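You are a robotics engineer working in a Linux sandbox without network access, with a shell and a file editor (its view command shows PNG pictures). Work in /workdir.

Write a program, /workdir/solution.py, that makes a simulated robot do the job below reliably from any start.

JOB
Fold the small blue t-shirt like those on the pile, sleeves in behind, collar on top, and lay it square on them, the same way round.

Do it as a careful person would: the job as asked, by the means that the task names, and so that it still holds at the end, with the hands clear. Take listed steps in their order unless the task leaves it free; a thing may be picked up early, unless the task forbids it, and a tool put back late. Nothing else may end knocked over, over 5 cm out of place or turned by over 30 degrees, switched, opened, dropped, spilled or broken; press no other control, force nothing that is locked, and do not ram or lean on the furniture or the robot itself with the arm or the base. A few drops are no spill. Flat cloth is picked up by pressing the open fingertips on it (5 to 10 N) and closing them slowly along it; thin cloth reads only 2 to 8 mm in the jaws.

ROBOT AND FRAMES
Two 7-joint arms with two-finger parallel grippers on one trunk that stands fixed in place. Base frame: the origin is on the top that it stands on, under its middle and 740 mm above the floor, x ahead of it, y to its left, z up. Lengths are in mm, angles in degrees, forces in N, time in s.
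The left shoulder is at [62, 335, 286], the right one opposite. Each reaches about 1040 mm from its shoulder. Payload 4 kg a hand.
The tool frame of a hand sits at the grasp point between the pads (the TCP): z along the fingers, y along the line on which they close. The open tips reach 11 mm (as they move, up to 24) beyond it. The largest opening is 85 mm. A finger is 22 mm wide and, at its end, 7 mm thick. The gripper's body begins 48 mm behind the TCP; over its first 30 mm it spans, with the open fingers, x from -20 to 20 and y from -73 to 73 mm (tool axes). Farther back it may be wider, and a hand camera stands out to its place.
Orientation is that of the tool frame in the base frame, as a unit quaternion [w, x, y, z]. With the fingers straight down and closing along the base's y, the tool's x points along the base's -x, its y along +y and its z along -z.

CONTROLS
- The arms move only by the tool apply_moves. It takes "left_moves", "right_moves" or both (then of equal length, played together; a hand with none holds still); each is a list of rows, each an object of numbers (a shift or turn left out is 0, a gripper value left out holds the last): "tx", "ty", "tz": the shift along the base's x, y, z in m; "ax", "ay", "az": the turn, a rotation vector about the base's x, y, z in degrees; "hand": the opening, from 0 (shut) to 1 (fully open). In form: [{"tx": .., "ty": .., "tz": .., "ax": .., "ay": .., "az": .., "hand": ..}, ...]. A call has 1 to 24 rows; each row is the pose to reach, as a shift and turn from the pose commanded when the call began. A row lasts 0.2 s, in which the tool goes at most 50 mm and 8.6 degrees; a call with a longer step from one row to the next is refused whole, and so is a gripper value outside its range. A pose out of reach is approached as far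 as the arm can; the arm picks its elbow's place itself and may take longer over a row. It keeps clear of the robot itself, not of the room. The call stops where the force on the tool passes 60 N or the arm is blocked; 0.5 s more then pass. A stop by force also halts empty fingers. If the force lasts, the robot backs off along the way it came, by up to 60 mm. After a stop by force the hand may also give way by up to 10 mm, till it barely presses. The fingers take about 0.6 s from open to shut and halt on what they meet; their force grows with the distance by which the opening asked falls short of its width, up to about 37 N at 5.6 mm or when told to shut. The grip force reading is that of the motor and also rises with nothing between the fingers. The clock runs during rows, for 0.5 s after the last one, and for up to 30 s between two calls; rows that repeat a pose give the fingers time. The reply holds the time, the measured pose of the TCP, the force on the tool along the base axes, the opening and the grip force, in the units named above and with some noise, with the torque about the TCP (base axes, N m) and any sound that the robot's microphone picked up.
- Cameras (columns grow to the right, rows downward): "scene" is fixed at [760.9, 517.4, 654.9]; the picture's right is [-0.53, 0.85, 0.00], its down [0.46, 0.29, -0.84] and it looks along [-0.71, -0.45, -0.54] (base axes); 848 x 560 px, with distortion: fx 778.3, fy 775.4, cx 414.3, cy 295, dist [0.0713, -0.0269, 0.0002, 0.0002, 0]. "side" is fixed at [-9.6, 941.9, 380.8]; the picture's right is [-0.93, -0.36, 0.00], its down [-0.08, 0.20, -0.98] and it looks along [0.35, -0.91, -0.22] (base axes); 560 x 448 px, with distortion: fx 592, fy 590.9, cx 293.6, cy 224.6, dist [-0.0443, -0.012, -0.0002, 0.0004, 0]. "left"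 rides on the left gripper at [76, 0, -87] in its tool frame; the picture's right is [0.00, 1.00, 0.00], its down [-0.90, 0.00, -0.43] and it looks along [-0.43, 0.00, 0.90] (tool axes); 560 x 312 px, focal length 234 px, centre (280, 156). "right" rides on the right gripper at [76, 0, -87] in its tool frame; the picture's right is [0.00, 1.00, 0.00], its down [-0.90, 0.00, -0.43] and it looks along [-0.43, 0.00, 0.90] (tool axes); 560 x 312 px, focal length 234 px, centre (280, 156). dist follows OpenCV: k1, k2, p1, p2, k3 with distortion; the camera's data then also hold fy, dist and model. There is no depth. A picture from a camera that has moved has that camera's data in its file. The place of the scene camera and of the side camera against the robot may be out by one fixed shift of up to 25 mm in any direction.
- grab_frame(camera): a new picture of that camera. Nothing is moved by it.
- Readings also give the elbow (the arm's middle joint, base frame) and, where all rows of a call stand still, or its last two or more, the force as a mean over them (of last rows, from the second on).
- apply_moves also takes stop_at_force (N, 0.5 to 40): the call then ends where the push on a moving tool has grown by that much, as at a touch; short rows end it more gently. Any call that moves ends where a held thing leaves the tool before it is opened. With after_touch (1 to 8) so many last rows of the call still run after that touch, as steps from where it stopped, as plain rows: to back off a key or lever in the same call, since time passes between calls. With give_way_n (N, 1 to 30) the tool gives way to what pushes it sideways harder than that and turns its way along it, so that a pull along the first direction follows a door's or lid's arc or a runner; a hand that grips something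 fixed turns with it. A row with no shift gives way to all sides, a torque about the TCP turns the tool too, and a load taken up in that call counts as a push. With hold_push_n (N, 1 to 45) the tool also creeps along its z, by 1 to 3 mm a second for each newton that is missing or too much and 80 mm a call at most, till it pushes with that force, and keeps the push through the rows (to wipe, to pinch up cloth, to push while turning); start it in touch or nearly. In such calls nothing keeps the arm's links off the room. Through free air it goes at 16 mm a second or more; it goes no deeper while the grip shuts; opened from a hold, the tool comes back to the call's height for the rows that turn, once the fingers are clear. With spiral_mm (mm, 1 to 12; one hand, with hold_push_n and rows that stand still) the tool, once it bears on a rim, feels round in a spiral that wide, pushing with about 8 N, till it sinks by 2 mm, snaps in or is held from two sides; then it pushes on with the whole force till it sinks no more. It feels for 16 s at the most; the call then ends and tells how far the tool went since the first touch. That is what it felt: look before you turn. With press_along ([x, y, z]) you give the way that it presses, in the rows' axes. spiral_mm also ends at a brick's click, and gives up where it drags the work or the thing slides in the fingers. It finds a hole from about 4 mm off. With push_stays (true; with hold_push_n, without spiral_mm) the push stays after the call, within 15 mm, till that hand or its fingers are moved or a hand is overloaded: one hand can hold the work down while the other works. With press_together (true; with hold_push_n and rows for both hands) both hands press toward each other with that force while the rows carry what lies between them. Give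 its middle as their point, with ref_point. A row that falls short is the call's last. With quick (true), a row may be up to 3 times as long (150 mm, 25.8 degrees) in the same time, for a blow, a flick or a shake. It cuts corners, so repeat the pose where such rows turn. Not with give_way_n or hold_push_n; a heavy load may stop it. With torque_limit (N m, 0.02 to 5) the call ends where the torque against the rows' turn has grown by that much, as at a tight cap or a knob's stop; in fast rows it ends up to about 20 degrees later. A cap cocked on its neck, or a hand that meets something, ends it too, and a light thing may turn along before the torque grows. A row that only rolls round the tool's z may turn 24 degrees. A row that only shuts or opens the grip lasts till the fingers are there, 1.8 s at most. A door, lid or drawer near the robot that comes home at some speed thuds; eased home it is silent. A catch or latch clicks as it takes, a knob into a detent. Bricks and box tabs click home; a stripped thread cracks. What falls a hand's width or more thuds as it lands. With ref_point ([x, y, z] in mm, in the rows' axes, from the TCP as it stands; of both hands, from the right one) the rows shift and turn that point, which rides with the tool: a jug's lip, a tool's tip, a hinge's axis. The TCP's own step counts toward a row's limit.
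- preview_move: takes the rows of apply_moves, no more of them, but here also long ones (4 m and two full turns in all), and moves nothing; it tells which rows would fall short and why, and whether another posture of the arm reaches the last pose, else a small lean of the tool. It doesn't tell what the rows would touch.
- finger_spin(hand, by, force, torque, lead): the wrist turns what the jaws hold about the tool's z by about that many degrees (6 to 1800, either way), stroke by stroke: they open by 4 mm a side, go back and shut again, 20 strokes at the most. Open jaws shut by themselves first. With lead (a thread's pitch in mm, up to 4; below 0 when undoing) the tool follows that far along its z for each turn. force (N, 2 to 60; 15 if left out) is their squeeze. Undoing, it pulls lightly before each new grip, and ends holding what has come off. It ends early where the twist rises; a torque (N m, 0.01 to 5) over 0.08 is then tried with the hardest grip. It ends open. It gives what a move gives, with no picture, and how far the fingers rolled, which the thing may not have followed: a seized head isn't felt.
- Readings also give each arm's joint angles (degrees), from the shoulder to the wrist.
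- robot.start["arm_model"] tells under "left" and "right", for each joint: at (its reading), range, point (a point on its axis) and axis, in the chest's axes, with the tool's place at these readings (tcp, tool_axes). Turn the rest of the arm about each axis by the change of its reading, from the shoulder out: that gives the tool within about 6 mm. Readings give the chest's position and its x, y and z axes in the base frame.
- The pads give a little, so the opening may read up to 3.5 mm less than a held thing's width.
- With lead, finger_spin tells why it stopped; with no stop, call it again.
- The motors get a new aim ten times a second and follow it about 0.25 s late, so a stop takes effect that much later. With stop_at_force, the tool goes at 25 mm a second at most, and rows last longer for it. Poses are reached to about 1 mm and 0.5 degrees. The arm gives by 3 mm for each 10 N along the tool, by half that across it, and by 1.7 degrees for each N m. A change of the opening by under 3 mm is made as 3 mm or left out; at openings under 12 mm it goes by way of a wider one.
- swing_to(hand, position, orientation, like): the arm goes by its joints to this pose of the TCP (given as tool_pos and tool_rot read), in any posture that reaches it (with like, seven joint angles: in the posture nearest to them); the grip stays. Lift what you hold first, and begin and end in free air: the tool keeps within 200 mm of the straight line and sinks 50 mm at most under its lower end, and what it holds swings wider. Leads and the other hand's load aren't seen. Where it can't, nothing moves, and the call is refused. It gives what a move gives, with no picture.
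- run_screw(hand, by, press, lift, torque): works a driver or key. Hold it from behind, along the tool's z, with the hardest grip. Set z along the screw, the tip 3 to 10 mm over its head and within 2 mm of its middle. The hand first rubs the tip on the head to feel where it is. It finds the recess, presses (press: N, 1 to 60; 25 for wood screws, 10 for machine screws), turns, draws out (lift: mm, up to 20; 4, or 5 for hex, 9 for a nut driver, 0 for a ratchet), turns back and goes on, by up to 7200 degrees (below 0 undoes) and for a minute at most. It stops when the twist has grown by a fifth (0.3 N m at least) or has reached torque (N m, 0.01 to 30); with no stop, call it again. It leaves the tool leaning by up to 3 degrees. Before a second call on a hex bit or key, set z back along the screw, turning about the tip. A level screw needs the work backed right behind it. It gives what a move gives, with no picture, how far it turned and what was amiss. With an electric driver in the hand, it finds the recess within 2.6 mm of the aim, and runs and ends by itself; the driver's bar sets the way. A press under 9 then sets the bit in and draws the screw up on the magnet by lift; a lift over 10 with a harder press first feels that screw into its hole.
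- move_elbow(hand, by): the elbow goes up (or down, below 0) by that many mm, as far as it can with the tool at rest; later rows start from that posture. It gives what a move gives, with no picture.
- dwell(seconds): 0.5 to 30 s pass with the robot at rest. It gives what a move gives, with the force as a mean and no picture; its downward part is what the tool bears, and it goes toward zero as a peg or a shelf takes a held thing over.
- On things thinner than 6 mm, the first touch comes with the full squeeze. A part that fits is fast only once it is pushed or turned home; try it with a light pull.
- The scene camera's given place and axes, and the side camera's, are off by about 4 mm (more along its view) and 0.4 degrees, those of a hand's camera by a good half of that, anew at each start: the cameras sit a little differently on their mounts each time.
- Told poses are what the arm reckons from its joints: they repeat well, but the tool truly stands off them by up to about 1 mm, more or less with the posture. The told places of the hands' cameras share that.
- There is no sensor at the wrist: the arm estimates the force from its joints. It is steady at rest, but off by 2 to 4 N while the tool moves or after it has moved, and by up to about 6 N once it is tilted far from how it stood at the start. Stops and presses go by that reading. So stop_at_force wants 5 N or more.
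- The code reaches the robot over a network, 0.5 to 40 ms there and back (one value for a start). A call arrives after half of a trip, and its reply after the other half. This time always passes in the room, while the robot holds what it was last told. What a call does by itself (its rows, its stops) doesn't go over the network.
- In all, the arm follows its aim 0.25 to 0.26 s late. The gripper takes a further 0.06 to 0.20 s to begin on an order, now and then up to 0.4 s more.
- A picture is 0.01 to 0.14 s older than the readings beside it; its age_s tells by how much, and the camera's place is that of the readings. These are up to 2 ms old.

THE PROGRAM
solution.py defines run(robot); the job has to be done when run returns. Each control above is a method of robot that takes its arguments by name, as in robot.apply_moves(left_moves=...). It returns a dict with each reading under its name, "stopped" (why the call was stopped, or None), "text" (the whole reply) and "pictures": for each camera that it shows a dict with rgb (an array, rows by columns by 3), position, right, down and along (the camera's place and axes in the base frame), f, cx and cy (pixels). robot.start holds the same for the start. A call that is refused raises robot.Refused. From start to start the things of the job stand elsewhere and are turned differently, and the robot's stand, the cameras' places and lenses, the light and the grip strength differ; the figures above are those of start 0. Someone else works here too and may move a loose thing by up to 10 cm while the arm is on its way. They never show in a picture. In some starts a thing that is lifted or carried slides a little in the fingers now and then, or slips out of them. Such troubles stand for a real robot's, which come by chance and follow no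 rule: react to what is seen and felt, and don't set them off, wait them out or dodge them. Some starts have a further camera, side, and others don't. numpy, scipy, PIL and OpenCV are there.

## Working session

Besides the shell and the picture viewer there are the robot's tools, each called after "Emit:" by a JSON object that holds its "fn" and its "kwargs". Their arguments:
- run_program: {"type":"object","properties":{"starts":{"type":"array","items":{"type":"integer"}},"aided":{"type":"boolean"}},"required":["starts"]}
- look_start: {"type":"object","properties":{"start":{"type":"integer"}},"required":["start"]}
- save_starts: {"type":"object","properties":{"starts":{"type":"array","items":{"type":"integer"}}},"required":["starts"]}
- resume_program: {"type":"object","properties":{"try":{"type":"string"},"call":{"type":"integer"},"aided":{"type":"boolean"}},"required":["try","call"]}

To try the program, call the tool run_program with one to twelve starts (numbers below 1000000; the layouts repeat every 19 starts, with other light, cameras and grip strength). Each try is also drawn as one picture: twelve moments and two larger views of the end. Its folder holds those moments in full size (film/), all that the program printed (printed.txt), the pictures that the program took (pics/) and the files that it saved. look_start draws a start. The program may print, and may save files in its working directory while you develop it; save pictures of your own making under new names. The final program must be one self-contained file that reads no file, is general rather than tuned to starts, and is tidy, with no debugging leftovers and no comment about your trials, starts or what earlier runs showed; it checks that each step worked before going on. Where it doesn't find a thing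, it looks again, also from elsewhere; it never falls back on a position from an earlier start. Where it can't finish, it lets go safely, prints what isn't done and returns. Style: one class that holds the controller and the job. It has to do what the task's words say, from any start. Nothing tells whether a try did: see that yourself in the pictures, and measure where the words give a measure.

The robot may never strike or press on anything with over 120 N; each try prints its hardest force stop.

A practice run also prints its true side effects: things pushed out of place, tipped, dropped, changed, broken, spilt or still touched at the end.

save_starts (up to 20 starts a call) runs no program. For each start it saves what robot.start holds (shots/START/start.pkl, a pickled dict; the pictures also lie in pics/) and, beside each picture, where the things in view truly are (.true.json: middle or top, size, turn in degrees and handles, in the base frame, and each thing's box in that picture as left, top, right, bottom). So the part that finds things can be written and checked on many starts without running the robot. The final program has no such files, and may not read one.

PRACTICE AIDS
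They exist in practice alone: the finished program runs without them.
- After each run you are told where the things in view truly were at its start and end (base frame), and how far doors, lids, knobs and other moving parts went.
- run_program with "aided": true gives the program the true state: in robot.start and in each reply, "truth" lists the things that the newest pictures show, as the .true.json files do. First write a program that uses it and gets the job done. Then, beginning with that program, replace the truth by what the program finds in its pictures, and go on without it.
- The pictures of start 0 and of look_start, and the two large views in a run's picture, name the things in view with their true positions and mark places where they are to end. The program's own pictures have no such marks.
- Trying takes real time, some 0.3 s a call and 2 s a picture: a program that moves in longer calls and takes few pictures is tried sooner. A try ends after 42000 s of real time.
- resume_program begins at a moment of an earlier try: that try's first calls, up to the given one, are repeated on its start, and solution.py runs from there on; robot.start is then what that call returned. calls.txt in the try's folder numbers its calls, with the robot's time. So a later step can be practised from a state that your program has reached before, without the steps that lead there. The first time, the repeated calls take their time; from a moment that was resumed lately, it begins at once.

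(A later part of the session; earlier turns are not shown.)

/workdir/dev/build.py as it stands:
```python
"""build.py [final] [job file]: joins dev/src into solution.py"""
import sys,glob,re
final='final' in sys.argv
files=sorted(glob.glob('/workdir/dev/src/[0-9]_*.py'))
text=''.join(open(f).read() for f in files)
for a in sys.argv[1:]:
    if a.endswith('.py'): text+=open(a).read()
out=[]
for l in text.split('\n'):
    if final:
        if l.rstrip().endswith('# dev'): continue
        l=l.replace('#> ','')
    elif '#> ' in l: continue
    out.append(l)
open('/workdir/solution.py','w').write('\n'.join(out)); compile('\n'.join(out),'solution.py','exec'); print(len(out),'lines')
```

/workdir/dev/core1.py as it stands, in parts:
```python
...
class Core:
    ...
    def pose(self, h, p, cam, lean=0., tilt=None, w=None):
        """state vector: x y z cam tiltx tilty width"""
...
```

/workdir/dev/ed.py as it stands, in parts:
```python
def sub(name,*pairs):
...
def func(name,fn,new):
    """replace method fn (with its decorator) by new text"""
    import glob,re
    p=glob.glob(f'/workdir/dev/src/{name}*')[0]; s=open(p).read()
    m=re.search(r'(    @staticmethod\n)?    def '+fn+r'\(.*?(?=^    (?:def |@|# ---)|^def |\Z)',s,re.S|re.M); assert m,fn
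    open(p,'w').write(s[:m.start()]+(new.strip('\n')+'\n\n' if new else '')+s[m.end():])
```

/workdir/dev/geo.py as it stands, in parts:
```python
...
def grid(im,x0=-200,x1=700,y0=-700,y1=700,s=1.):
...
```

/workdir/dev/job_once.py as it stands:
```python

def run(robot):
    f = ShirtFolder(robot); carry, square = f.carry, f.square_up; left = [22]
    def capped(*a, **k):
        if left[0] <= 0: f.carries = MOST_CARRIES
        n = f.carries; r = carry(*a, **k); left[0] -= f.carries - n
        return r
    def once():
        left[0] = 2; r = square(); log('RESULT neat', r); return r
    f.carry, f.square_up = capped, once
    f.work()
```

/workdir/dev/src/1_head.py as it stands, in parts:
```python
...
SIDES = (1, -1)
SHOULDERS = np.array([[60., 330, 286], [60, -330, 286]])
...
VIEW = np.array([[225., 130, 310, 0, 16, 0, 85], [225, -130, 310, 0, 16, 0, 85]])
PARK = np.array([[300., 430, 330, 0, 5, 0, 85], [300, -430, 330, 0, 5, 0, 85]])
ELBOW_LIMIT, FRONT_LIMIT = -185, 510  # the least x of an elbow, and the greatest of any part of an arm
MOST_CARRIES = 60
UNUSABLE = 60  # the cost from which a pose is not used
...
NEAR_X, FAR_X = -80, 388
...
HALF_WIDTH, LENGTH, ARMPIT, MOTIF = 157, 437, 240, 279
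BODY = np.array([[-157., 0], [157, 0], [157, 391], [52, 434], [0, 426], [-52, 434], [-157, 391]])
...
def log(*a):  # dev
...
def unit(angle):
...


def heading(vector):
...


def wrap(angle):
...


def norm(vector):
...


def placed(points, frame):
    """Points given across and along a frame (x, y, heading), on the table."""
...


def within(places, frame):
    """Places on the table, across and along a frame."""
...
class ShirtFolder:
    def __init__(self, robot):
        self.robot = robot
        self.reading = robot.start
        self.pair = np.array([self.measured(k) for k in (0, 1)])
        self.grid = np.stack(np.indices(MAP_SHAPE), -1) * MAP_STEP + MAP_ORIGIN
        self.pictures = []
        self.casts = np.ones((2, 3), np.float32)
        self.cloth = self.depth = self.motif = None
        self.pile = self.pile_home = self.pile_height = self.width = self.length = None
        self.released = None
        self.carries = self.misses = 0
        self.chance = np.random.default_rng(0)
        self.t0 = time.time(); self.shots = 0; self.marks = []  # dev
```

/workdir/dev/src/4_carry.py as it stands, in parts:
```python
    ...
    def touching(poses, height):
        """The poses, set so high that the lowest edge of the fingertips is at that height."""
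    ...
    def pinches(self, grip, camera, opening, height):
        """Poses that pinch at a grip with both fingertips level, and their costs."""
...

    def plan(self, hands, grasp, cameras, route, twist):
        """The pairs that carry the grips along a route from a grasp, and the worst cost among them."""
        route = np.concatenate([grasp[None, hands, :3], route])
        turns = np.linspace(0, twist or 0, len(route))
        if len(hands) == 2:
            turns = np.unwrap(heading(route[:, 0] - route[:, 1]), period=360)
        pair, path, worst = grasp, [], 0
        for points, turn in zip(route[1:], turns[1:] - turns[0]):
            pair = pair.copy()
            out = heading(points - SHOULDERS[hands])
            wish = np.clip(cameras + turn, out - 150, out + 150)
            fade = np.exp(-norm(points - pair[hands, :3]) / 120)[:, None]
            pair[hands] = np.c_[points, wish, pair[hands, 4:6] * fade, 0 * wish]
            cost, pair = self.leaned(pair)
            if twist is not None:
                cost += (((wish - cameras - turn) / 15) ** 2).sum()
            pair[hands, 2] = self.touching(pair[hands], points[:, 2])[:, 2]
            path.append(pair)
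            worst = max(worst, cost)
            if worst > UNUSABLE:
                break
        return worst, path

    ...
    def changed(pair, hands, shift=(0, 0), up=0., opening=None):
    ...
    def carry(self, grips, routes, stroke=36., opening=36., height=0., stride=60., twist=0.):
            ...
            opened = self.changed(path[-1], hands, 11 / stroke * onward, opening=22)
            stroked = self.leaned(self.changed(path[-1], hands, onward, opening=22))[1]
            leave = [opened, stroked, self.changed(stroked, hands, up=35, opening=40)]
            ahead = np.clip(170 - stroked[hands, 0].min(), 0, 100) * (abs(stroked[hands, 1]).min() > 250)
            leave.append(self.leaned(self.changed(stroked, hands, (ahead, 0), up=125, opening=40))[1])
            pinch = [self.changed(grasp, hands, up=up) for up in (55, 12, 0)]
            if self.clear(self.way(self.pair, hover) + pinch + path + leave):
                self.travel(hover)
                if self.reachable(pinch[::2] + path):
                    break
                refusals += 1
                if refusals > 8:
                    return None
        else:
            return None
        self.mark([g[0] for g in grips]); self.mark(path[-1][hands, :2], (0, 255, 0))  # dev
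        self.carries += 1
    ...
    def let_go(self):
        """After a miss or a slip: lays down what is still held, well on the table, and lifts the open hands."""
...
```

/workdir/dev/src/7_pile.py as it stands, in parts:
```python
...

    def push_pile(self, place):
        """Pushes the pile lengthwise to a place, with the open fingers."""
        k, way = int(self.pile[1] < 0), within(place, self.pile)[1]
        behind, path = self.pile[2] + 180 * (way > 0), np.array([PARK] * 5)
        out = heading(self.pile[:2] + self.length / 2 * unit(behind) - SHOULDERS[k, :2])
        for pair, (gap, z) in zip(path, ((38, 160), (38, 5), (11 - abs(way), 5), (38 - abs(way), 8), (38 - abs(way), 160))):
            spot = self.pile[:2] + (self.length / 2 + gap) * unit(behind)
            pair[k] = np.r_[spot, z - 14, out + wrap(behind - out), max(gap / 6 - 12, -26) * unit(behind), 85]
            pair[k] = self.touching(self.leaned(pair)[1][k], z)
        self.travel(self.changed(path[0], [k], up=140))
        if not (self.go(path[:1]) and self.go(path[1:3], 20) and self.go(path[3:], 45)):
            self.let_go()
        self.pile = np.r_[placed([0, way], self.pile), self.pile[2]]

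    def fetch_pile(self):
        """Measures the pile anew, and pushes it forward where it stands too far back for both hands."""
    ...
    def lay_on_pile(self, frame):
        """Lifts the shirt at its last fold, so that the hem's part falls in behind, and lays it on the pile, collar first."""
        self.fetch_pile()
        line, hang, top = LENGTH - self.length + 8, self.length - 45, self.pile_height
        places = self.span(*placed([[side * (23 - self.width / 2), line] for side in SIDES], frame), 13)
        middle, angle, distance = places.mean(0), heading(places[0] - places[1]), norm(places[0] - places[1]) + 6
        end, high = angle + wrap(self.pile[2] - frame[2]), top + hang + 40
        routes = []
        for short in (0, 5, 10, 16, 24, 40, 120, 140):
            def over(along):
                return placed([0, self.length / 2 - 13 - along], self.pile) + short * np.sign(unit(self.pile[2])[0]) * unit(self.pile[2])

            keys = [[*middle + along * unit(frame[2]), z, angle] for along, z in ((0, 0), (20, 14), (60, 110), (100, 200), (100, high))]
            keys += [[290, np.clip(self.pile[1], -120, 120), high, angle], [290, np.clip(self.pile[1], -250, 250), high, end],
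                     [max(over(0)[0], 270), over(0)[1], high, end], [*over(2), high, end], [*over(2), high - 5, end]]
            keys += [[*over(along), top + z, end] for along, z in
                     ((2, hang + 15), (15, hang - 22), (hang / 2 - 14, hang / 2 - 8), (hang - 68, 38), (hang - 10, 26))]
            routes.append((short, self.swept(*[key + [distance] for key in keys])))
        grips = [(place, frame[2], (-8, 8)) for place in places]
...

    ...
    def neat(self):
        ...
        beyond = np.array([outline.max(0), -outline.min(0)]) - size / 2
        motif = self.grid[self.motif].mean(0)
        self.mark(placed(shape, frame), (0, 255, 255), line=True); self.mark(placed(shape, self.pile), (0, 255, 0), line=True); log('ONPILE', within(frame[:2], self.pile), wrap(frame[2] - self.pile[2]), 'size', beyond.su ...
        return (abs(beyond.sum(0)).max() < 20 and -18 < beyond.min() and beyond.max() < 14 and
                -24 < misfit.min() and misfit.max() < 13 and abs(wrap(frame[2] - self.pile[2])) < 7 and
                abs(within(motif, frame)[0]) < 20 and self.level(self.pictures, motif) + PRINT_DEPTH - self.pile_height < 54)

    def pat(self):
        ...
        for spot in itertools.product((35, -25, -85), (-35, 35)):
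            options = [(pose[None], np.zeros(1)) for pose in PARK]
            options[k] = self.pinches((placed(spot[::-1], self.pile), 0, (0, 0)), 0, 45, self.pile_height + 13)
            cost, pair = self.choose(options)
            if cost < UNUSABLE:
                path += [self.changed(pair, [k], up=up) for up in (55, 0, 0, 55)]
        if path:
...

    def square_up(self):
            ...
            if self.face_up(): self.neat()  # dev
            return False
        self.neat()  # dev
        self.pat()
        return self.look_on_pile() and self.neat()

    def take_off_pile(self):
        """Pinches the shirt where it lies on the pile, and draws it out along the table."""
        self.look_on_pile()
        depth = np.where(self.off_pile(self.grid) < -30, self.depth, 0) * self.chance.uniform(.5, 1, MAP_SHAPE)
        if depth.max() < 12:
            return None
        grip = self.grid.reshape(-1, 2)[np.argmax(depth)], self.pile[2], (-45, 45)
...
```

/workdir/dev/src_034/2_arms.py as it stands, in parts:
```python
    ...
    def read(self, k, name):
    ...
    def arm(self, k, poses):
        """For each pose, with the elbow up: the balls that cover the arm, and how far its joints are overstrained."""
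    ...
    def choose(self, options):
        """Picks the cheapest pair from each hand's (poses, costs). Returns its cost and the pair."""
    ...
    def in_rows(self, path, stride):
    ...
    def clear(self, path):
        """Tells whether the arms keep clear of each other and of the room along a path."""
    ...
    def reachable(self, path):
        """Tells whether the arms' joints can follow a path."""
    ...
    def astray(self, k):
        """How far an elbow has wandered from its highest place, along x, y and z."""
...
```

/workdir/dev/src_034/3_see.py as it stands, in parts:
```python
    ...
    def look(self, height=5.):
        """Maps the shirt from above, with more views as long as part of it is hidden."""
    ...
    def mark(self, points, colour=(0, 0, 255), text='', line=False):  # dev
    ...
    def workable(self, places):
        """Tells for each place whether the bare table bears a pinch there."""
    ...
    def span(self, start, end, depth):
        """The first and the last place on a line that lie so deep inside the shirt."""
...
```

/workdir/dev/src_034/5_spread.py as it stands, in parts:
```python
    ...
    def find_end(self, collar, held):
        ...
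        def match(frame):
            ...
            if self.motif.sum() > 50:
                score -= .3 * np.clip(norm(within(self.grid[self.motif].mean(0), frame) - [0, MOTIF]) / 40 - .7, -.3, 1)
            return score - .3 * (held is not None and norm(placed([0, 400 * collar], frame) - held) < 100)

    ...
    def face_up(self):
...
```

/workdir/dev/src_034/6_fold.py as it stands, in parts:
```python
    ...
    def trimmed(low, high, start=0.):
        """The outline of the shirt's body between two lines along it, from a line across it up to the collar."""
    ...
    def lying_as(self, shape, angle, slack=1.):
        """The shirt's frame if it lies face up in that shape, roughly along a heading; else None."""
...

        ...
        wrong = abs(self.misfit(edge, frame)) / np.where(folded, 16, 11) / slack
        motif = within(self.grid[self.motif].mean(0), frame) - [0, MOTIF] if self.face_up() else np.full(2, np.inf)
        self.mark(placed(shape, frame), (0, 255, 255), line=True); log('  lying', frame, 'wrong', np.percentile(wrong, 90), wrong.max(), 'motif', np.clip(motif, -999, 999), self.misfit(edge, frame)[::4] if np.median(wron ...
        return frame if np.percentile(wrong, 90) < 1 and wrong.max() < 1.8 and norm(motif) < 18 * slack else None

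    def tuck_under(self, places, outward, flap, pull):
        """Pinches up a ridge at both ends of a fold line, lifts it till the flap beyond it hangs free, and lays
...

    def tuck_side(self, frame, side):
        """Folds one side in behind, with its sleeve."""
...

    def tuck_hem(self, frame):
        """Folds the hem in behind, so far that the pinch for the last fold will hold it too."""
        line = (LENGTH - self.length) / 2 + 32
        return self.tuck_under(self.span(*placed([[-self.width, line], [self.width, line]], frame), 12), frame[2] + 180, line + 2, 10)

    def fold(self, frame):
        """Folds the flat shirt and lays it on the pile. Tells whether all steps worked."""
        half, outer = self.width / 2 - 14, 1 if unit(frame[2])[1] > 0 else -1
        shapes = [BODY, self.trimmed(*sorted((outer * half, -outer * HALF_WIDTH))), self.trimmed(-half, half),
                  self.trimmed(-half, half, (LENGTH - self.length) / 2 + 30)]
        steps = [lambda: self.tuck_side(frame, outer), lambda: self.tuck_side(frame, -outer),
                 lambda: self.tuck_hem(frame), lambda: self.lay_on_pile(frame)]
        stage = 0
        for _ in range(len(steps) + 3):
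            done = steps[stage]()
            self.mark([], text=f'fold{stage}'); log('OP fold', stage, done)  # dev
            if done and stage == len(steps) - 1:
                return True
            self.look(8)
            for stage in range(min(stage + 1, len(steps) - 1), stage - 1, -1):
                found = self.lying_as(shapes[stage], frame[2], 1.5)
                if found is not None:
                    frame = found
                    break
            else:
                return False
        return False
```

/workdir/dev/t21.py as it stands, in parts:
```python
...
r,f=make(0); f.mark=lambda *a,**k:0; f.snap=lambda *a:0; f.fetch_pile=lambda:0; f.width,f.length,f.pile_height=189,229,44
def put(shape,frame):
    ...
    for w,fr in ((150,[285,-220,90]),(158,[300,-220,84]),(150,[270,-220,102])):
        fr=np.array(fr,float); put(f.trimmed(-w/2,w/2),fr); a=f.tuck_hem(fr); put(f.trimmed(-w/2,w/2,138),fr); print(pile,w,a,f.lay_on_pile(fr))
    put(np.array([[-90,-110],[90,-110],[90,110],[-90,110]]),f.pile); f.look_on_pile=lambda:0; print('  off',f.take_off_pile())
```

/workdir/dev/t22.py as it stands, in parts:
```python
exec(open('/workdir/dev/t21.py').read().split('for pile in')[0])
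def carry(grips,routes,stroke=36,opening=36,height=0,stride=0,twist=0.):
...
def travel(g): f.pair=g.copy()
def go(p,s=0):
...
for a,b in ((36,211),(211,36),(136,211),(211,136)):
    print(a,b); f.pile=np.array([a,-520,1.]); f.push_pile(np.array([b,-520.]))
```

```bash
cd /workdir/runs; grep -l "leant" 03[3-5]_*/log.txt; f=$(grep -l "leant" 035_*/log.txt); n=$(grep -n "leant" $f | head -1 | cut -d: -f1); sed -n "$((n-32)),$((n+14))p" $f | cut -c1-190; grep -h -B3 -E "^     ! .*out of reach" 035_*/log.txt | cut -c1-220 | head -60
```

```text
035_start91/log.txt
   truth ["{'name': 'small blue t-shirt', 'centre': [284.0, 48.0, 14.0], 'corners': [[191.0, -86.0, 10.0], [360.0, -83.0, 20.0], [366.0, 201.0, 10.0], [206.0, 201.0, 6.0]], 'top_z': 42.0, 'o
  lying [275, -220, 89] wrong 0.32 0.63 motif [7, -5] [4, 6, 6, 5, 1, -4, -1, 2, 4, -1, 0, 1, 0, 1, 2, 7, 1, 0, 1, 1, 1, 0, -1, -1, -1, 5, 15, 11]
  [550.8] rows swing real 3724 
      l [169, 458, 330, 0, 16, 0, 85] err [0, 0, 0, 0] F [0, -1, 2] w 85.2 q [-67, -26, 7, 118, -12, 84, 75] el [-17, 161, 663]
      r [225, -130, 310, 0, 16, 0, 85] err [0, -1, 0, 0] F [0, 0, 2] w 85.2 q [28, -15, -29, 114, 6, 70, -59] el [-36, -389, 691]
  [551.8] rows 2 real 3724 
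      l [169, 458, 330, 0, 16, 0, 85] err [0, 0, 0, 0] F [0, 0, 2] w 85.2 q [-67, -27, 7, 119, -12, 83, 75] el [-18, 159, 662]
      r [250, -230, 317, 0, 12, 0, 85] err [-1, 0, 0, 0] F [1, 2, 0] w 85.2 q [27, -23, -6, 118, 4, 74, -34] el [-82, -409, 674]
  [552.5] rows 1 real 3725 
      l [169, 458, 330, 0, 16, 0, 85] err [0, 0, 0, 0] F [0, 0, 2] w 85.2 q [-67, -27, 7, 119, -12, 83, 75] el [-18, 159, 662]
      r [262, -280, 320, 0, 10, 0, 85] err [-1, -1, 0, 0] F [0, 2, 1] w 85.2 q [28, -23, 6, 118, 6, 76, -23] el [-84, -411, 673]
  [553.2] rows 1 real 3725 
      l [169, 458, 330, 0, 16, 0, 85] err [0, 0, 0, 0] F [0, 0, 2] w 85.2 q [-67, -27, 7, 119, -12, 83, 75] el [-18, 159, 662]
      r [275, -330, 323, 0, 9, 0, 85] err [0, -1, 0, 0] F [1, 2, 1] w 85.2 q [27, -23, 16, 116, 7, 77, -12] el [-81, -407, 675]
  [554.3] rows 2 real 3726 
      l [169, 458, 330, 0, 16, 0, 85] err [0, 0, 0, 0] F [0, 0, 2] w 85.2 q [-67, -27, 7, 119, -12, 83, 74] el [-18, 159, 662]
      r [300, -430, 330, 0, 5, 0, 85] err [0, -1, 0, 0] F [2, 1, 0] w 85.2 q [26, -16, 38, 108, 9, 80, 10] el [-38, -384, 692]
  [556.0] rows 2 real 3727 
      l [169, 578, 330, 0, 16, 0, 85] err [1, -1, 0, 0] F [0, -2, 2] w 85.2 q [-67, -10, 16, 108, -14, 79, 86] el [29, 270, 701]
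      r [300, -430, 330, 0, 5, 0, 85] err [0, -1, 0, 0] F [2, 1, 0] w 85.2 q [26, -16, 37, 108, 9, 80, 10] el [-38, -385, 691]
PILE [165, 519] 181.94 38 191.36 230.35
  carry [[208.0, -4.0], [353.0, -7.0]] plans [(18.3, [1, 0]), (22.0, [1, 0]), (26.5, [1, 0]), (27.7, [1, 0]), (29.6, [1, 0]), (31.2, [1, 0])] took 10.56
   gaps 18.37 30.11 7.14
  [569.1] rows 4 real 3746 
      l [229, 383, 258, 0, 7, 0, 75] err [0, 0, 1, 0] F [-1, -1, 0] w 75.2 q [-63, -26, -22, 128, -14, 72, 47] el [-30, 168, 664]
      r [271, -288, 257, 1, 8, 0, 75] err [-1, -1, 0, 0] F [1, 0, 1] w 75.2 q [29, -19, 11, 127, 6, 64, -21] el [-55, -401, 685]
  [570.4] rows 3 real 3747 
      l [273, 237, 203, -1, 0, 0, 66] err [0, 0, 1, 0] F [1, 0, 1] w 66.4 q [-76, -28, -68, 125, -27, 69, 22] el [0, 133, 653]
      r [249, -181, 203, 1, 10, 0, 66] err [-1, 0, 0, 0] F [1, -1, -1] w 66.4 q [34, -9, -12, 132, 7, 51, -49] el [7, -373, 701]
  [573.3] rows 5 real 3750 
      l [348, -7, 113, -1, -12, 0, 56] err [0, 0, 0, 0] F [0, 1, 0] w 56.4 q [-109, -45, -127, 91, -40, 76, -7] el [141, 40, 580]
      r [213, -3, 112, 3, 14, 0, 56] err [-1, -1, 1, 0] F [1, 3, 1] w 56.4 q [63, 20, -18, 123, 32, 40, -103] el [129, -205, 682]
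     ! the left forearm leant on something, up to 7 N
  [580.7] rows swing real 3755 
      l [348, -7, 143, -2, -12, 0, 56] err [0, 0, 0, 0] F [0, 0, 0] w 56.4 q [44, 33, 1, 90, -9, 66, -37] el [229, 176, 639]
      r [213, -3, 112, 3, 14, 0, 56] err [0, -1, 1, 0] F [0, 3, 1] w 56.4 q [63, 20, -18, 123, 32, 39, -103] el [129, -205, 682]
  [582.2] rows 1 real 3756 
      l [348, -7, 113, -1, -12, 0, 56] err [-1, -1, 1, 0] F [1, 0, 1] w 56.4 q [44, 35, 0, 92, -10, 62, -37] el [239, 167, 630]
      r [213, -3, 112, 3, 14, 0, 56] err [0, -1, 1, 0] F [0, 3, 2] w 56.4 q [63, 20, -18, 123, 32, 39, -103] el [129, -205, 682]
   hover wrong 2
   hover wrong 0
  [584.6] rows 5 real 3783 
      l [348, 21, 2, -1, -12, 0, 0] err [0, -2, 4, 0] F [0, -4, 10] w 7.6 q [41, 44, -1, 100, -10, 45, -32] el [285, 143, 588]
      r [212, 25, 1, 3, 9, 0, 0] err [0, -2, 3, 0] F [0, -1, 10] w 6.4 q [67, 37, -10, 122, 38, 24, -108] el [164, -102, 624]
  [585.3] rows 1 real 3795 
      l [356, 13, 15, -1, -10, 0, 0] err [-1, 0, 0, 0] F [0, -2, 2] w 7.2 q [43, 43, 1, 100, -9, 45, -34] el [274, 141, 595]
      r [206, 17, 15, -1, 7, 0, 0] err [0, -2, 1, 0] F [3, 1, 1] w 6.4 q [64, 35, -12, 122, 34, 25, -107] el [170, -118, 632]
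  [1191.4] rows 10 real 7160 
      l [222, 36, 116, -183, 0, 0, 36] err [3, 26, 59, 55] F [1, 1, 0] w 46.5 q [175, -30, 90, 123, 40, 62, 22] el [264, 334, 654]
      r [300, -430, 330, 0, 5, 0, 85] err [-1, 0, 0, 0] F [1, 3, 0] w 85.0 q [-15, -11, 8, 108, 0, 79, 24] el [-20, -314, 699]
     ! left hand out of reach, approached as far as the arm can: row 8 (row 8: joint 1 at its end (1 is at the shoulder); short by 22.0 mm and 19.0 degrees)
--
  [763.5] rows 10 real 4458 
      l [163, 203, 118, -14, -17, 4, 32] err [6, -8, 20, 1] F [-4, 0, -1] w 32.0 q [15, 8, -26, 134, -4, 52, -26] el [112, 322, 703]
      r [169, -80, 115, 180, -3, 0, 32] err [9, -7, 29, -27] F [1, -1, 2] w 32.5 q [176, -25, 95, 131, 33, 51, 52] el [233, -331, 669]
     ! right hand out of reach, approached as far as the arm can: row 9 (row 9: joint 1 at its end (1 is at the shoulder); short by 10.0 mm and 8.0 degrees)
--
  [341.0] rows 8 real 2867 
      l [150, -229, 115, -81, -4, -6, 32] err [-1, 10, 5, 2] F [0, -1, 0] w 32.0 q [65, 40, -22, 83, 12, 54, -10] el [178, 86, 608]
      r [388, -187, 115, 99, 0, 3, 32] err [0, 0, -1, 0] F [-1, 1, 2] w 32.5 q [148, -44, 101, 120, 49, 59, 27] el [313, -473, 590]
     ! left hand out of reach, approached as far as the arm can: row 8 (row 8: the arm would meet the other arm; short by 12.0 mm and 2.0 degrees)
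--
  [1017.4] rows 10 real 6050 
      l [120, -234, 116, -69, -7, -13, 32] err [31, -1, 0, 0] F [-1, -2, 0] w 32.4 q [40, 58, -71, 88, 56, 60, -49] el [336, 110, 515]
      r [388, -196, 114, -83, 0, 0, 32] err [0, 0, 0, 0] F [0, 1, -1] w 32.4 q [72, 37, 75, 120, -43, 58, -58] el [147, -88, 619]
     ! left hand out of reach, approached as far as the arm can: row 10 (row 10: the arm would meet the other arm; short by 32.0 mm and 0.0 degrees)
--
  [1207.8] rows 2 real 6677 
      l [211, -67, 112, 15, 6, 2, 56] err [0, 9, 3, 0] F [-1, 0, 1] w 55.9 q [29, 62, -88, 106, 66, 86, -147] el [387, 163, 491]
      r [344, -41, 114, 15, -14, -9, 56] err [-1, 0, 0, 0] F [0, 2, 0] w 55.9 q [-122, -39, -152, 90, -18, 73, -9] el [189, -94, 610]
     ! left hand out of reach, approached as far as the arm can: row 2 (row 2: the arm would meet the other arm; short by 9.0 mm and 0.0 degrees)
--
  [1232.9] rows 12 real 7007 
      l [111, -440, 76, -78, -26, -20, 0] err [104, 20, 66, 0] F [-1, -5, 0] w 9.2 q [61, 66, -59, 43, 54, 70, -19] el [252, -1, 461]
      r [140, -586, 71, -78, 0, 3, 0] err [93, 20, 58, 0] F [1, 3, 2] w 10.3 q [-10, 16, 54, 127, -18, 45, -2] el [181, -359, 688]
     ! left hand out of reach, approached as far as the arm can: row 7 (row 7: the arm would meet the other arm; short by 13.0 mm and 0.0 degrees)
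  [1233.6] rows 16 real 7027 
      l [241, -151, 272, -48, 8, -5, 0] err [-28, -270, -132, -30] F [0, -5, 0] w 9.2 q [61, 66, -58, 42, 54, 70, -19] el [251, -2, 460]
      r [339, -263, 273, -48, -10, 0, 0] err [-104, -304, -143, -30] F [-1, 4, 1] w 10.3 q [-10, 17, 54, 127, -18, 46, -3] el [183, -359, 687]
     ! left hand out of reach, approached as far as the arm can: row 1 (row 1: the arm would meet the other arm; short by 11.0 mm and 1.0 degrees)
```

```bash
cd /workdir/runs; grep -h "truth" 035_start116/log.txt | tail -1; python3 - <<'E'
import glob,re,numpy as np
for d in sorted(glob.glob('/workdir/runs/03[45]_*')):
    T=open(d+'/log.txt').read().split('\n'); seq=[]; last=None; out=[]
    for l in T:
        m=re.match(r'  lying (\[.*?\]) wrong (\S+) (\S+) motif (\[.*?\])',l)
        if m: last=eval(m[4])[0]; fr=eval(m[1])
        if l.startswith('OP fold'):
            s=int(l.split()[2])
            if s==0 and seq: out.append(seq); seq=[]
            seq.append(last)
        m=re.match(r'ONPILE.*motif (\[.*?\])',l)
        if m and seq: seq.append('P%d'%eval(m[1])[0]); out.append(seq); seq=[]
    if seq: out.append(seq)
    print(d[-12:],out)
E
```

```text
   truth ["{'name': 'small blue t-shirt', 'centre': [178.0, -507.0, 57.0], 'corners': [[322.0, -568.0, 50.0], [296.0, -399.0, 56.0], [74.0, -441.0, 53.0], [106.0, -597.0, 64.0]], 'top_z': 89.0, 'own_corners': [[163.0, -462.0, 54.0], [163.0, -587.0, 63.0], [274.0, -525.0, 62.0], [262.0, -492.0, 43.0]], 'lies_open': 0.29, 'neck': [314.0, -48"]
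/034_start76 [[11, 16, 3, 1, 'P8']]
/034_start77 [[-1, 10, -3, 0, 0, 'P-4']]
/034_start78 [[13, 22, 8, 15, 'P7']]
/034_start79 [[3], [1, 13, 6, 5, 7, 'P8']]
/034_start80 [[4, 17, 8, 7, 'P0']]
/034_start81 [[-1, 15, 2, -1, 'P6']]
/034_start82 [[-7, 7, -4, -5, 'P-2']]
/034_start83 [[-2, 11, -5, -6, 'P-1']]
/034_start84 [[6, 23, 12, 8, 'P7']]
/034_start85 [[-8, 4, -5, -7, 'P-2']]
/034_start86 [[5, 15, 5, 8, 'P9']]
/034_start87 [[3, 14, 5, 3, 'P5']]
035_start100 [[4, 14, 3, 2, 'P-6'], [10, 18, 7, 5, 'P6']]
035_start109 [[14], [12], [2, 14, -1, 2, 'P-1'], [12, 20, 9, 7, 'P6']]
035_start116 [[5, 13, 5, 6, 'P4']]
035_start119 [[-2, 9, 3], [-3, 10, -2, -1, 'P-6']]
/035_start88 [[2, 12, -2, -2, 'P-7'], [0, 11, 1, -1, 'P-2'], [3, 16, 3, 3, 'P6']]
/035_start89 [[11, 26, 11, 12, 'P18']]
/035_start90 [[8, 22, 16, 12, 'P22'], [7, 26, 7, 7, 'P9']]
/035_start91 [[6, 18, 10, 7, 'P9']]
/035_start92 [[7, 26, 15, 14, 'P16']]
/035_start93 [[1, 17, 0, -3, 'P2']]
/035_start94 [[5, 10, 6, 3, 'P-2']]
/035_start97 [[11], [15, 22, 9, 4, 'P4'], [7, 22, 4, 4], [12, 26, 16, 16, 'P17']]
```

```bash
cd /workdir/dev; cp -r src src_035; cat > /tmp/e.py <<'E'
import sys; sys.path.insert(0,'/workdir/dev')
from ed import *
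func('6','tuck_under','''
    def tuck_under(self, places, outward, flap, pull, opening, height):
        """Pinches up a ridge at both ends of a fold line, lifts it till the flap beyond it hangs free, and lays
        the shirt down again over that flap, drawn outward by pull."""
        taut, high = places + np.outer(SIDES, 4 * unit(heading(places[0] - places[1]))), flap + 24 - opening / 2
        keys = [(-opening / 2 - 4, 14), (-.45 * flap, .47 * high), (-.92 * flap, high), (-.72 * flap, high - 16),
                (-.45 * flap, .52 * high), (min(-22, pull - 28), 40), (pull, 8)]
        route = [np.c_[taut + shift * unit(outward), [z, z]] for shift, z in keys]
        grips = [(place, outward + 180, (-8, 8)) for place in places]
        return self.workable(places).all() and self.carry(grips, [(0, route)], 32, opening, height - min(self.misses, 2), 35)
''')
func('6','tuck_side','''
    def tuck_side(self, frame, side, distance):
        """Folds one side in behind, with its sleeve, along a line at that distance from the motif."""
        line = self.motif_in(frame)[0] + side * distance
        places = self.span(*placed([[line, -30], [line - 5 * side, LENGTH + 30]], frame), 9)
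        outward = frame[2] - 90 * side
        return self.tuck_under(places, outward, 150, FAR_X - 3 - places[:, 0].max() if unit(outward)[0] > 0 else 21, 32, 0)
''')
func('6','tuck_hem','''
    def tuck_hem(self, frame):
        """Folds the hem in behind, so far that the pinch for the last fold will hold it too."""
        line = (LENGTH - self.length) / 2 + 32
        places = self.span(*placed([[-self.width, line], [self.width, line]], frame), 12)
        return self.tuck_under(places, frame[2] + 180, line + 2, 26 - self.wide / 2, self.wide, -1)

    def push_in_corners(self, frame):
        """Pushes in the hem's corners where they peep out beside the folded shirt. Tells whether there were any."""
        line, pushed = within(self.outline(self.cloth), frame), False
        for side in SIDES:
            across, along = line[side * line[:, 0] > 0].T * [[side], [1]]
            waist = np.median(across[abs(along - 300) < 20])
            peep = np.where(along < 285, np.maximum(0, across - waist - 4), 0)
            log('  peep', side, waist, peep.max() + 4)  # dev
            if peep.max() < 4:
                continue
            keys = [(placed([side * (waist + gap), np.average(along, weights=peep)], frame), z) for gap, z in
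                    ((peep.max() + 24, 130), (peep.max() + 24, 2), (6, 2), (16, 6), (20, 130))]
            k, camera = int(keys[0][0][1] < 0), frame[2] + 90 * side
            path = [self.poised(k, place, wrap(camera + 90) - 90, 24, z)[1] for place, z in keys]
            log('  push in', k, *[p[k] for p in path])  # dev
            if self.clear(path):
                self.travel(path[0])
                pushed = self.go(path[1:2], 45) and self.go(path[2:], 25) or self.let_go() or True
        return pushed
''')
sub('6',"""        shapes = [BODY, self.trimmed(*sorted((outer * half, -outer * HALF_WIDTH))), self.trimmed(-half, half),
                  self.trimmed(-half, half, (LENGTH - self.length) / 2 + 30)]
        steps = [lambda: self.tuck_side(frame, outer), lambda: self.tuck_side(frame, -outer),
""","""        shapes = [BODY, self.trimmed(*sorted((self.motif_in(frame)[0] + outer * (half - 10), -outer * HALF_WIDTH))),
                  self.trimmed(-half, half), self.trimmed(-half, half, (LENGTH - self.length) / 2 + 30)]
        steps = [lambda: self.tuck_side(frame, outer, half - 15), lambda: self.tuck_side(frame, -outer, half),
""","""            else:
                return False
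        return False
""","""            else:
                return False
            if stage == 3 and self.push_in_corners(frame):
                self.mark([], text='ear'); log('OP ear True')  # dev
                self.look(8)
                frame = self.lying_as(shapes[stage], frame[2], 1.5)
                if frame is None:
                    return False
                self.push_in_corners, keep = self.push_in_corners, self.clear; self.clear = lambda p: False; self.push_in_corners(frame); self.clear = keep  # dev
        return False
""","""        motif = within(self.grid[self.motif].mean(0), frame) - [0, MOTIF] if self.face_up() else np.full(2, np.inf)
""","""        motif = self.motif_in(frame) - [0, MOTIF] if self.face_up() else np.full(2, np.inf)
""")
sub('5',"norm(within(self.grid[self.motif].mean(0), frame) - [0, MOTIF])","norm(self.motif_in(frame) - [0, MOTIF])")
sub('3','''    @staticmethod
    def outline(mask):''','''    def motif_in(self, frame):
        return within(self.grid[self.motif].mean(0), frame)

    @staticmethod
    def outline(mask):''')
sub('4','''    def plan(self, hands, grasp''','''    def poised(self, k, place, camera, opening, height, lean=0.):
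        """The cost and the pair that set one hand's fingertips level at a place, with the other hand parked."""
        options = [(pose[None], np.zeros(1)) for pose in PARK]
        poses = self.pinches((place, 0, (0, 0)), camera, opening, height)[0]
        options[k] = poses, (norm(poses[:, 4:6] - lean * unit(camera)) / 10) ** 2
        return self.choose(options)

    def plan(self, hands, grasp''',
"if self.reachable(pinch[::2] + path):","if max(norm(self.astray(k)) for k in hands) < 220 and self.reachable(pinch[::2] + path):")
func('7','push_pile','''
    def push_pile(self, place):
        """Pushes the pile lengthwise to a place, with the open fingers."""
        k, way = int(self.pile[1] < 0), within(place, self.pile)[1]
        behind, path = self.pile[2] + 180 * (way > 0), []
        out = heading(self.pile[:2] + self.length / 2 * unit(behind) - SHOULDERS[k, :2])
        for gap, z in ((42, 160), (42, 5), (16 - abs(way), 5), (42 - abs(way), 8), (42 - abs(way), 160)):
            spot = self.pile[:2] + (self.length / 2 + gap) * unit(behind)
            path.append(self.poised(k, spot, out + wrap(behind - out), 85, z, max(gap / 6 - 13, -26))[1])
        self.travel(self.changed(path[0], [k], up=140))
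        if not (self.go(path[:1]) and self.go(path[1:3], 20) and self.go(path[3:], 45)):
            self.let_go()
        self.pile = np.r_[placed([0, way], self.pile), self.pile[2]]
''')
sub('7',"""            options = [(pose[None], np.zeros(1)) for pose in PARK]
            options[k] = self.pinches((placed(spot[::-1], self.pile), 0, (0, 0)), 0, 45, self.pile_height + 13)
            cost, pair = self.choose(options)
""","""            cost, pair = self.poised(k, placed(spot[::-1], self.pile), 0, 45, self.pile_height + 13)
""","""        self.fetch_pile()
        line, hang""","""        self.fetch_pile()
        self.travel(VIEW)
        line, hang""",
"""        motif = self.grid[self.motif].mean(0)
        self.mark(""","""        profiles = [[(side * outline[abs(outline[:, 1] - along) < 6, 0]).max(initial=0) for along in range(-100, 90, 10)] for side in SIDES]
        bulge = (np.max(profiles, 1) - np.median(profiles, 1)).max()
        motif = self.grid[self.motif].mean(0)
        self.mark(""","'motif', within(motif, frame),","'bulge', bulge, 'motif', within(motif, frame),",
"misfit.max() < 13 and abs(","misfit.max() < 13 and bulge < 15 and abs(","abs(within(motif, frame)[0]) < 20","abs(self.motif_in(frame)[0]) < 20")
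sub('1',"MOST_CARRIES = 60","MOST_CARRIES = 75","        self.t0 = time.time();","        self.wide = (46, 60)[int(robot.start['pictures']['scene']['f'] * 10) % 2]; log('RESULT wide', self.wide)  # dev\n        self.t0 = time.time();")
E
python3 /tmp/e.py && python3 build.py job_once.py && cat t21.py | head -20; python3 t22.py 2>&1 | cut -c1-330
```

```text
1178 lines
from fake import *
import cv2
from scipy import ndimage
S.log=lambda *a:None
r,f=make(0); f.mark=lambda *a,**k:0; f.snap=lambda *a:0; f.fetch_pile=lambda:0; f.width,f.length,f.pile_height=189,229,44
def put(shape,frame):
    m=np.zeros(S.MAP_SHAPE,np.uint8); cv2.fillPoly(m,[((S.placed(shape,frame)-S.MAP_ORIGIN)/2)[:,::-1].round().astype(np.int32)],1); f.cloth=m>0
    a,b=(ndimage.distance_transform_edt(x) for x in (f.cloth,~f.cloth)); f.depth=2*np.where(f.cloth,a-.5,.5-b)
def carry(grips,routes,stroke=36,opening=36,height=0,stride=0,twist=0.,least=0):
    out=[]
    for c,hands,grasp,path in f.plans(grips,routes,opening,height,twist)[:3]:
        f.pair=grasp.copy(); out.append((round(float(c)),hands,bool(f.clear(path))))
    return out
f.carry=carry
for pile in ([164,520,180],[214,520,180],[136,-520,0]):
    f.pile=np.array(pile,float)
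    for w,fr in ((150,[285,-220,90]),(158,[300,-220,84]),(150,[270,-220,102])):
        fr=np.array(fr,float); put(f.trimmed(-w/2,w/2),fr); a=f.tuck_hem(fr); put(f.trimmed(-w/2,w/2,138),fr); print(pile,w,a,f.lay_on_pile(fr))
    put(np.array([[-90,-110],[90,-110],[90,110],[-90,110]]),f.pile); f.look_on_pile=lambda:0; print('  off',f.take_off_pile())
[164, 520, 181] (18, [1, 0], True, [[240, 591, 70, 91, 0, -3, 0], [243, 452, 74, 91, -6, 21, 0]], 0, [[262, 591, 70, 91, 0, -3, 0], [265, 452, 74, 91, -6, 21, 0]])
Traceback (most recent call last):
  File "/workdir/dev/t22.py", line 8, in <module>
    f.pile=np.array(pile,float); print(pile,f.lay_on_pile(fr))
                                            ~~~~~~~~~~~~~^^^^
  File "/workdir/solution.py", line 1051, in lay_on_pile
    self.travel(VIEW)
    ~~~~~~~~~~~^^^^^^
  File "/workdir/solution.py", line 339, in travel
    self.swing(k, PARK[k])
    ~~~~~~~~~~^^^^^^^^^^^^
  File "/workdir/solution.py", line 312, in swing
    self.raise_elbow(k)
    ~~~~~~~~~~~~~~~~^^^
  File "/workdir/solution.py", line 263, in raise_elbow
    self.reading = self.robot.move_elbow(hand=HANDS[k], by=150)
                   ^^^^^^^^^^^^^^^^^^^^^
AttributeError: 'R' object has no attribute 'move_elbow'
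```

```bash
cd /workdir/dev; cat > t24.py <<'E'
exec(open('/workdir/dev/t21.py').read().split('for pile in')[0])
def travel(g): f.pair=g.copy()
def go(p,s=0):
    k=int(np.allclose(p[-1][0],S.PARK[0]))
    print('   ',k,[q[k].round().astype(int).tolist() for q in p],f.clear(p),f.arm(k,np.array(f.in_rows(p,20))[:,k])[1].max().round()); f.pair=p[-1].copy(); return True
f.travel,f.go=travel,go
for a,b in ((36,211),(211,36),(136,211),(211,136)):
    print(a,b); f.pile=np.array([a,-520,1.]); f.push_pile(np.array([b,-520.]))
f.pile=np.array([164,520,180.])
for fr in ([285,-220,90],[300,-220,84],[270,-260,102],[300,220,-90]):
    fr=np.array(fr,float); print(fr)
    put(np.array([[-80,138],[80,138],[80,190],[112,240],[80,260],[80,420],[-80,420],[-80,260],[-100,240],[-80,200.]]),fr); f.pair=S.VIEW.copy(); print(f.push_in_corners(fr))
    put(f.trimmed(-80,80),fr); print(f.tuck_hem(fr))
E
python3 t24.py 2>&1 | cut -c1-250
```

```text
36 211
    1 [[-117, -523, 148, -179, 6, 0, 85]] True 0.0
    1 [[-117, -523, -7, -179, 6, 0, 85], [85, -519, -3, -179, 30, 1, 85]] True 15.0
    1 [[59, -520, 0, -179, 30, 1, 85], [59, -520, 152, -179, 27, 0, 85]] True 7.0
211 36
    1 [[364, -517, 148, 1, -6, 0, 85]] True 0.0
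    1 [[364, -517, -7, 1, -6, 0, 85], [162, -521, -3, 1, -27, 0, 85]] True 0.0
    1 [[188, -520, 0, 1, -27, 0, 85], [188, -520, 152, 1, -27, 0, 85]] True 0.0
136 211
    1 [[-17, -523, 148, -179, 6, 0, 85]] True 0.0
    1 [[-15, -523, -5, -179, 15, 0, 85], [85, -521, -3, -179, 30, 1, 85]] True 14.0
    1 [[60, -521, 0, -179, 30, 1, 85], [60, -521, 150, -179, 18, 0, 85]] True 6.0
211 136
    1 [[364, -517, 148, 1, -6, 0, 85]] True 0.0
    1 [[364, -517, -7, 1, -6, 0, 85], [262, -519, -4, 1, -24, 0, 85]] True 0.0
    1 [[287, -519, -2, 1, -18, 0, 85], [287, -519, 150, 1, -18, 0, 85]] True 0.0
[ 285. -220.   90.]
    0 [[414, 13, 2, -180, 0, 0, 24]] True 0.0
    0 [[370, 13, 2, -180, 0, 0, 24], [380, 13, 6, -180, 0, 0, 24], [384, 13, 130, -180, 0, 0, 24]] True 0.0
    0 [[166, 15, 2, 0, 0, 0, 24]] True 0.0
    0 [[198, 15, 2, 0, 0, 0, 24], [188, 15, 6, 0, 0, 0, 24], [184, 15, 130, 0, 0, 0, 24]] True 0.0
True
[(0, [0, 1], True), (0, [1, 0], True), (3, [0, 1], True)]
[ 300. -220.   84.]
    0 [[207, 27, 2, -6, 0, 0, 24]] True 0.0
    0 [[239, 24, 2, -6, 0, 0, 24], [229, 25, 6, -6, 0, 0, 24], [225, 25, 130, -6, 0, 0, 24]] True 0.0
True
[(0, [0, 1], True), (0, [1, 0], True), (4, [0, 1], True)]
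[ 270. -260.  102.]
    1 [[345, -6, 5, -168, -18, -4, 24]] True 182.0
    1 [[300, -15, 7, -168, -26, -6, 24], [310, -13, 10, -168, -23, -5, 24], [314, -12, 134, -168, -23, -5, 24]] True 179.0
    1 [[100, -56, 6, 12, -21, -4, 24]] True 0.0
    1 [[137, -48, 2, 12, 0, 0, 24], [125, -51, 7, 12, -6, -1, 24], [124, -51, 130, 12, 0, 0, 24]] True 0.0
True
[(0, [0, 1], True), (4, [0, 1], True), (4, [0, 1], True)]
[300. 220. -90.]
    1 [[170, -13, 2, 0, 0, 0, 24]] True 0.0
    1 [[214, -13, 2, 0, 0, 0, 24], [204, -13, 6, 0, 0, 0, 24], [200, -13, 130, 0, 0, 0, 24]] True 0.0
    1 [[416, -15, 3, -180, -6, 0, 24]] True 226.0
    1 [[381, -15, 4, -180, -12, 0, 24], [392, -15, 7, -180, -9, 0, 24], [396, -15, 131, -180, -9, 0, 24]] True 224.0
True
[(0, [0, 1], True), (0, [1, 0], True), (3, [0, 1], True)]
```

```bash
cd /workdir/dev; cat > /tmp/e.py <<'E'
import sys; sys.path.insert(0,'/workdir/dev')
from ed import *
func('4','poised','''
    def poised(self, k, place, camera, opening, height, lean=0.):
        """The cost and the pair that set one hand's fingertips level at a place, with the other hand parked."""
        options, leans = [(pose[None], np.zeros(1)) for pose in PARK], np.arange(-45, 46, 3.)
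        poses = np.array([[*place, 0, camera, *(size * unit(camera)), opening] for size in leans])
        options[k] = self.touching(poses, height), ((leans - lean) / 10) ** 2
        return self.choose(options)
''')
func('6','push_in_corners','''
    def push_in_corners(self, frame):
        """Pushes in the hem's corners where they peep out beside the folded shirt. Tells whether there were any."""
        line, pushed = within(self.outline(self.cloth), frame), False
        for side in SIDES:
            across, along = line[side * line[:, 0] > 0].T * [[side], [1]]
            waist = np.median(across[abs(along - 300) < 20])
            peep = np.where(along < 285, np.maximum(0, across - waist - 4), 0)
            log('  peep', side, waist, peep.max() + 4)  # dev
            if peep.max() < 4:
                continue
            keys = [(placed([side * (waist + gap), np.average(along, weights=peep)], frame), z) for gap, z in
                    ((peep.max() + 24, 130), (peep.max() + 24, 2), (6, 2), (16, 6), (20, 130))]
            ways = itertools.product((0, 1), wrap(2 * frame[2] + 180) / 2 + np.array([0, -180, 180]))
            k, camera = min(ways, key=lambda way: self.poised(way[0], keys[1][0], way[1], 24, 2)[0])
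            path = [self.poised(k, place, camera, 24, z)[1] for place, z in keys]
            log('  push in', k, *[p[k] for p in path])  # dev
            if self.clear(self.way(self.pair, path[0]) + path[1:]):
                self.travel(path[0])
                if not (self.go(path[1:2], 45) and self.go(path[2:], 25)):
                    self.let_go()
                pushed = True
        return pushed
''')
E
python3 /tmp/e.py && python3 build.py job_once.py; python3 t24.py 2>&1 | cut -c1-250
```

```text
1181 lines
36 211
    1 [[-120, -523, 148, -179, 6, 0, 85]] True 0.0
    1 [[-120, -523, -7, -179, 6, 0, 85], [80, -519, -2, -179, 36, 1, 85]] True 0.0
    1 [[54, -520, 0, -179, 30, 1, 85], [54, -520, 152, -179, 27, 0, 85]] True 0.0
211 36
    1 [[367, -517, 148, 1, -6, 0, 85]] True 0.0
    1 [[367, -517, -7, 1, -6, 0, 85], [167, -521, -3, 1, -27, 0, 85]] True 0.0
    1 [[193, -520, 0, 1, -27, 0, 85], [193, -520, 152, 1, -27, 0, 85]] True 0.0
136 211
    1 [[-20, -523, 148, -179, 6, 0, 85]] True 0.0
    1 [[-20, -523, -5, -179, 15, 0, 85], [80, -521, -2, -179, 36, 1, 85]] True 0.0
    1 [[55, -521, 0, -179, 30, 1, 85], [55, -521, 150, -179, 18, 0, 85]] True 0.0
211 136
    1 [[367, -517, 148, 1, -6, 0, 85]] True 0.0
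    1 [[367, -517, -7, 1, -6, 0, 85], [267, -519, -4, 1, -24, 0, 85]] True 0.0
    1 [[292, -519, -2, 1, -18, 0, 85], [292, -519, 150, 1, -18, 0, 85]] True 0.0
[ 285. -220.   90.]
    0 [[414, 13, 2, -180, 0, 0, 24]] True 0.0
    0 [[370, 13, 2, -180, 0, 0, 24], [380, 13, 6, -180, 0, 0, 24], [384, 13, 130, -180, 0, 0, 24]] True 0.0
    0 [[166, 15, 2, 0, 0, 0, 24]] True 0.0
    0 [[198, 15, 2, 0, 0, 0, 24], [188, 15, 6, 0, 0, 0, 24], [184, 15, 130, 0, 0, 0, 24]] True 0.0
True
[(0, [0, 1], True), (0, [1, 0], True), (3, [0, 1], True)]
[ 300. -220.   84.]
    1 [[453, -3, 4, 174, 12, -1, 24]] True 0.0
    1 [[409, 2, 2, 174, 0, 0, 24], [419, 1, 6, 174, 0, 0, 24], [423, 0, 130, 174, 0, 0, 24]] True 0.0
    0 [[207, 27, 2, -6, 0, 0, 24]] True 0.0
    0 [[239, 24, 2, -6, 0, 0, 24], [229, 25, 6, -6, 0, 0, 24], [225, 25, 130, -6, 0, 0, 24]] True 0.0
True
[(0, [0, 1], True), (0, [1, 0], True), (4, [0, 1], True)]
[ 270. -260.  102.]
    0 [[350, -5, 2, 12, 0, 0, 24]] True 0.0
    0 [[305, -14, 2, 12, 0, 0, 24], [315, -12, 6, 12, 0, 0, 24], [319, -11, 130, 12, 0, 0, 24]] True 0.0
    0 [[105, -55, 5, -168, -18, -4, 24]] True 0.0
    0 [[137, -48, 3, -168, -9, -2, 24], [128, -50, 7, -168, -9, -2, 24], [124, -51, 130, -168, 0, 0, 24]] True 0.0
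True
[(0, [0, 1], True), (4, [0, 1], True), (4, [0, 1], True)]
[300. 220. -90.]
    0 [[170, -13, 2, 0, 0, 0, 24]] True 0.0
    0 [[214, -13, 2, 0, 0, 0, 24], [204, -13, 6, 0, 0, 0, 24], [200, -13, 130, 0, 0, 0, 24]] True 0.0
    0 [[419, -15, 2, -180, 0, 0, 24]] True 0.0
    0 [[386, -15, 2, -180, 0, 0, 24], [396, -15, 6, -180, 0, 0, 24], [400, -15, 130, -180, 0, 0, 24]] True 0.0
True
[(0, [0, 1], True), (0, [1, 0], True), (3, [0, 1], True)]
```

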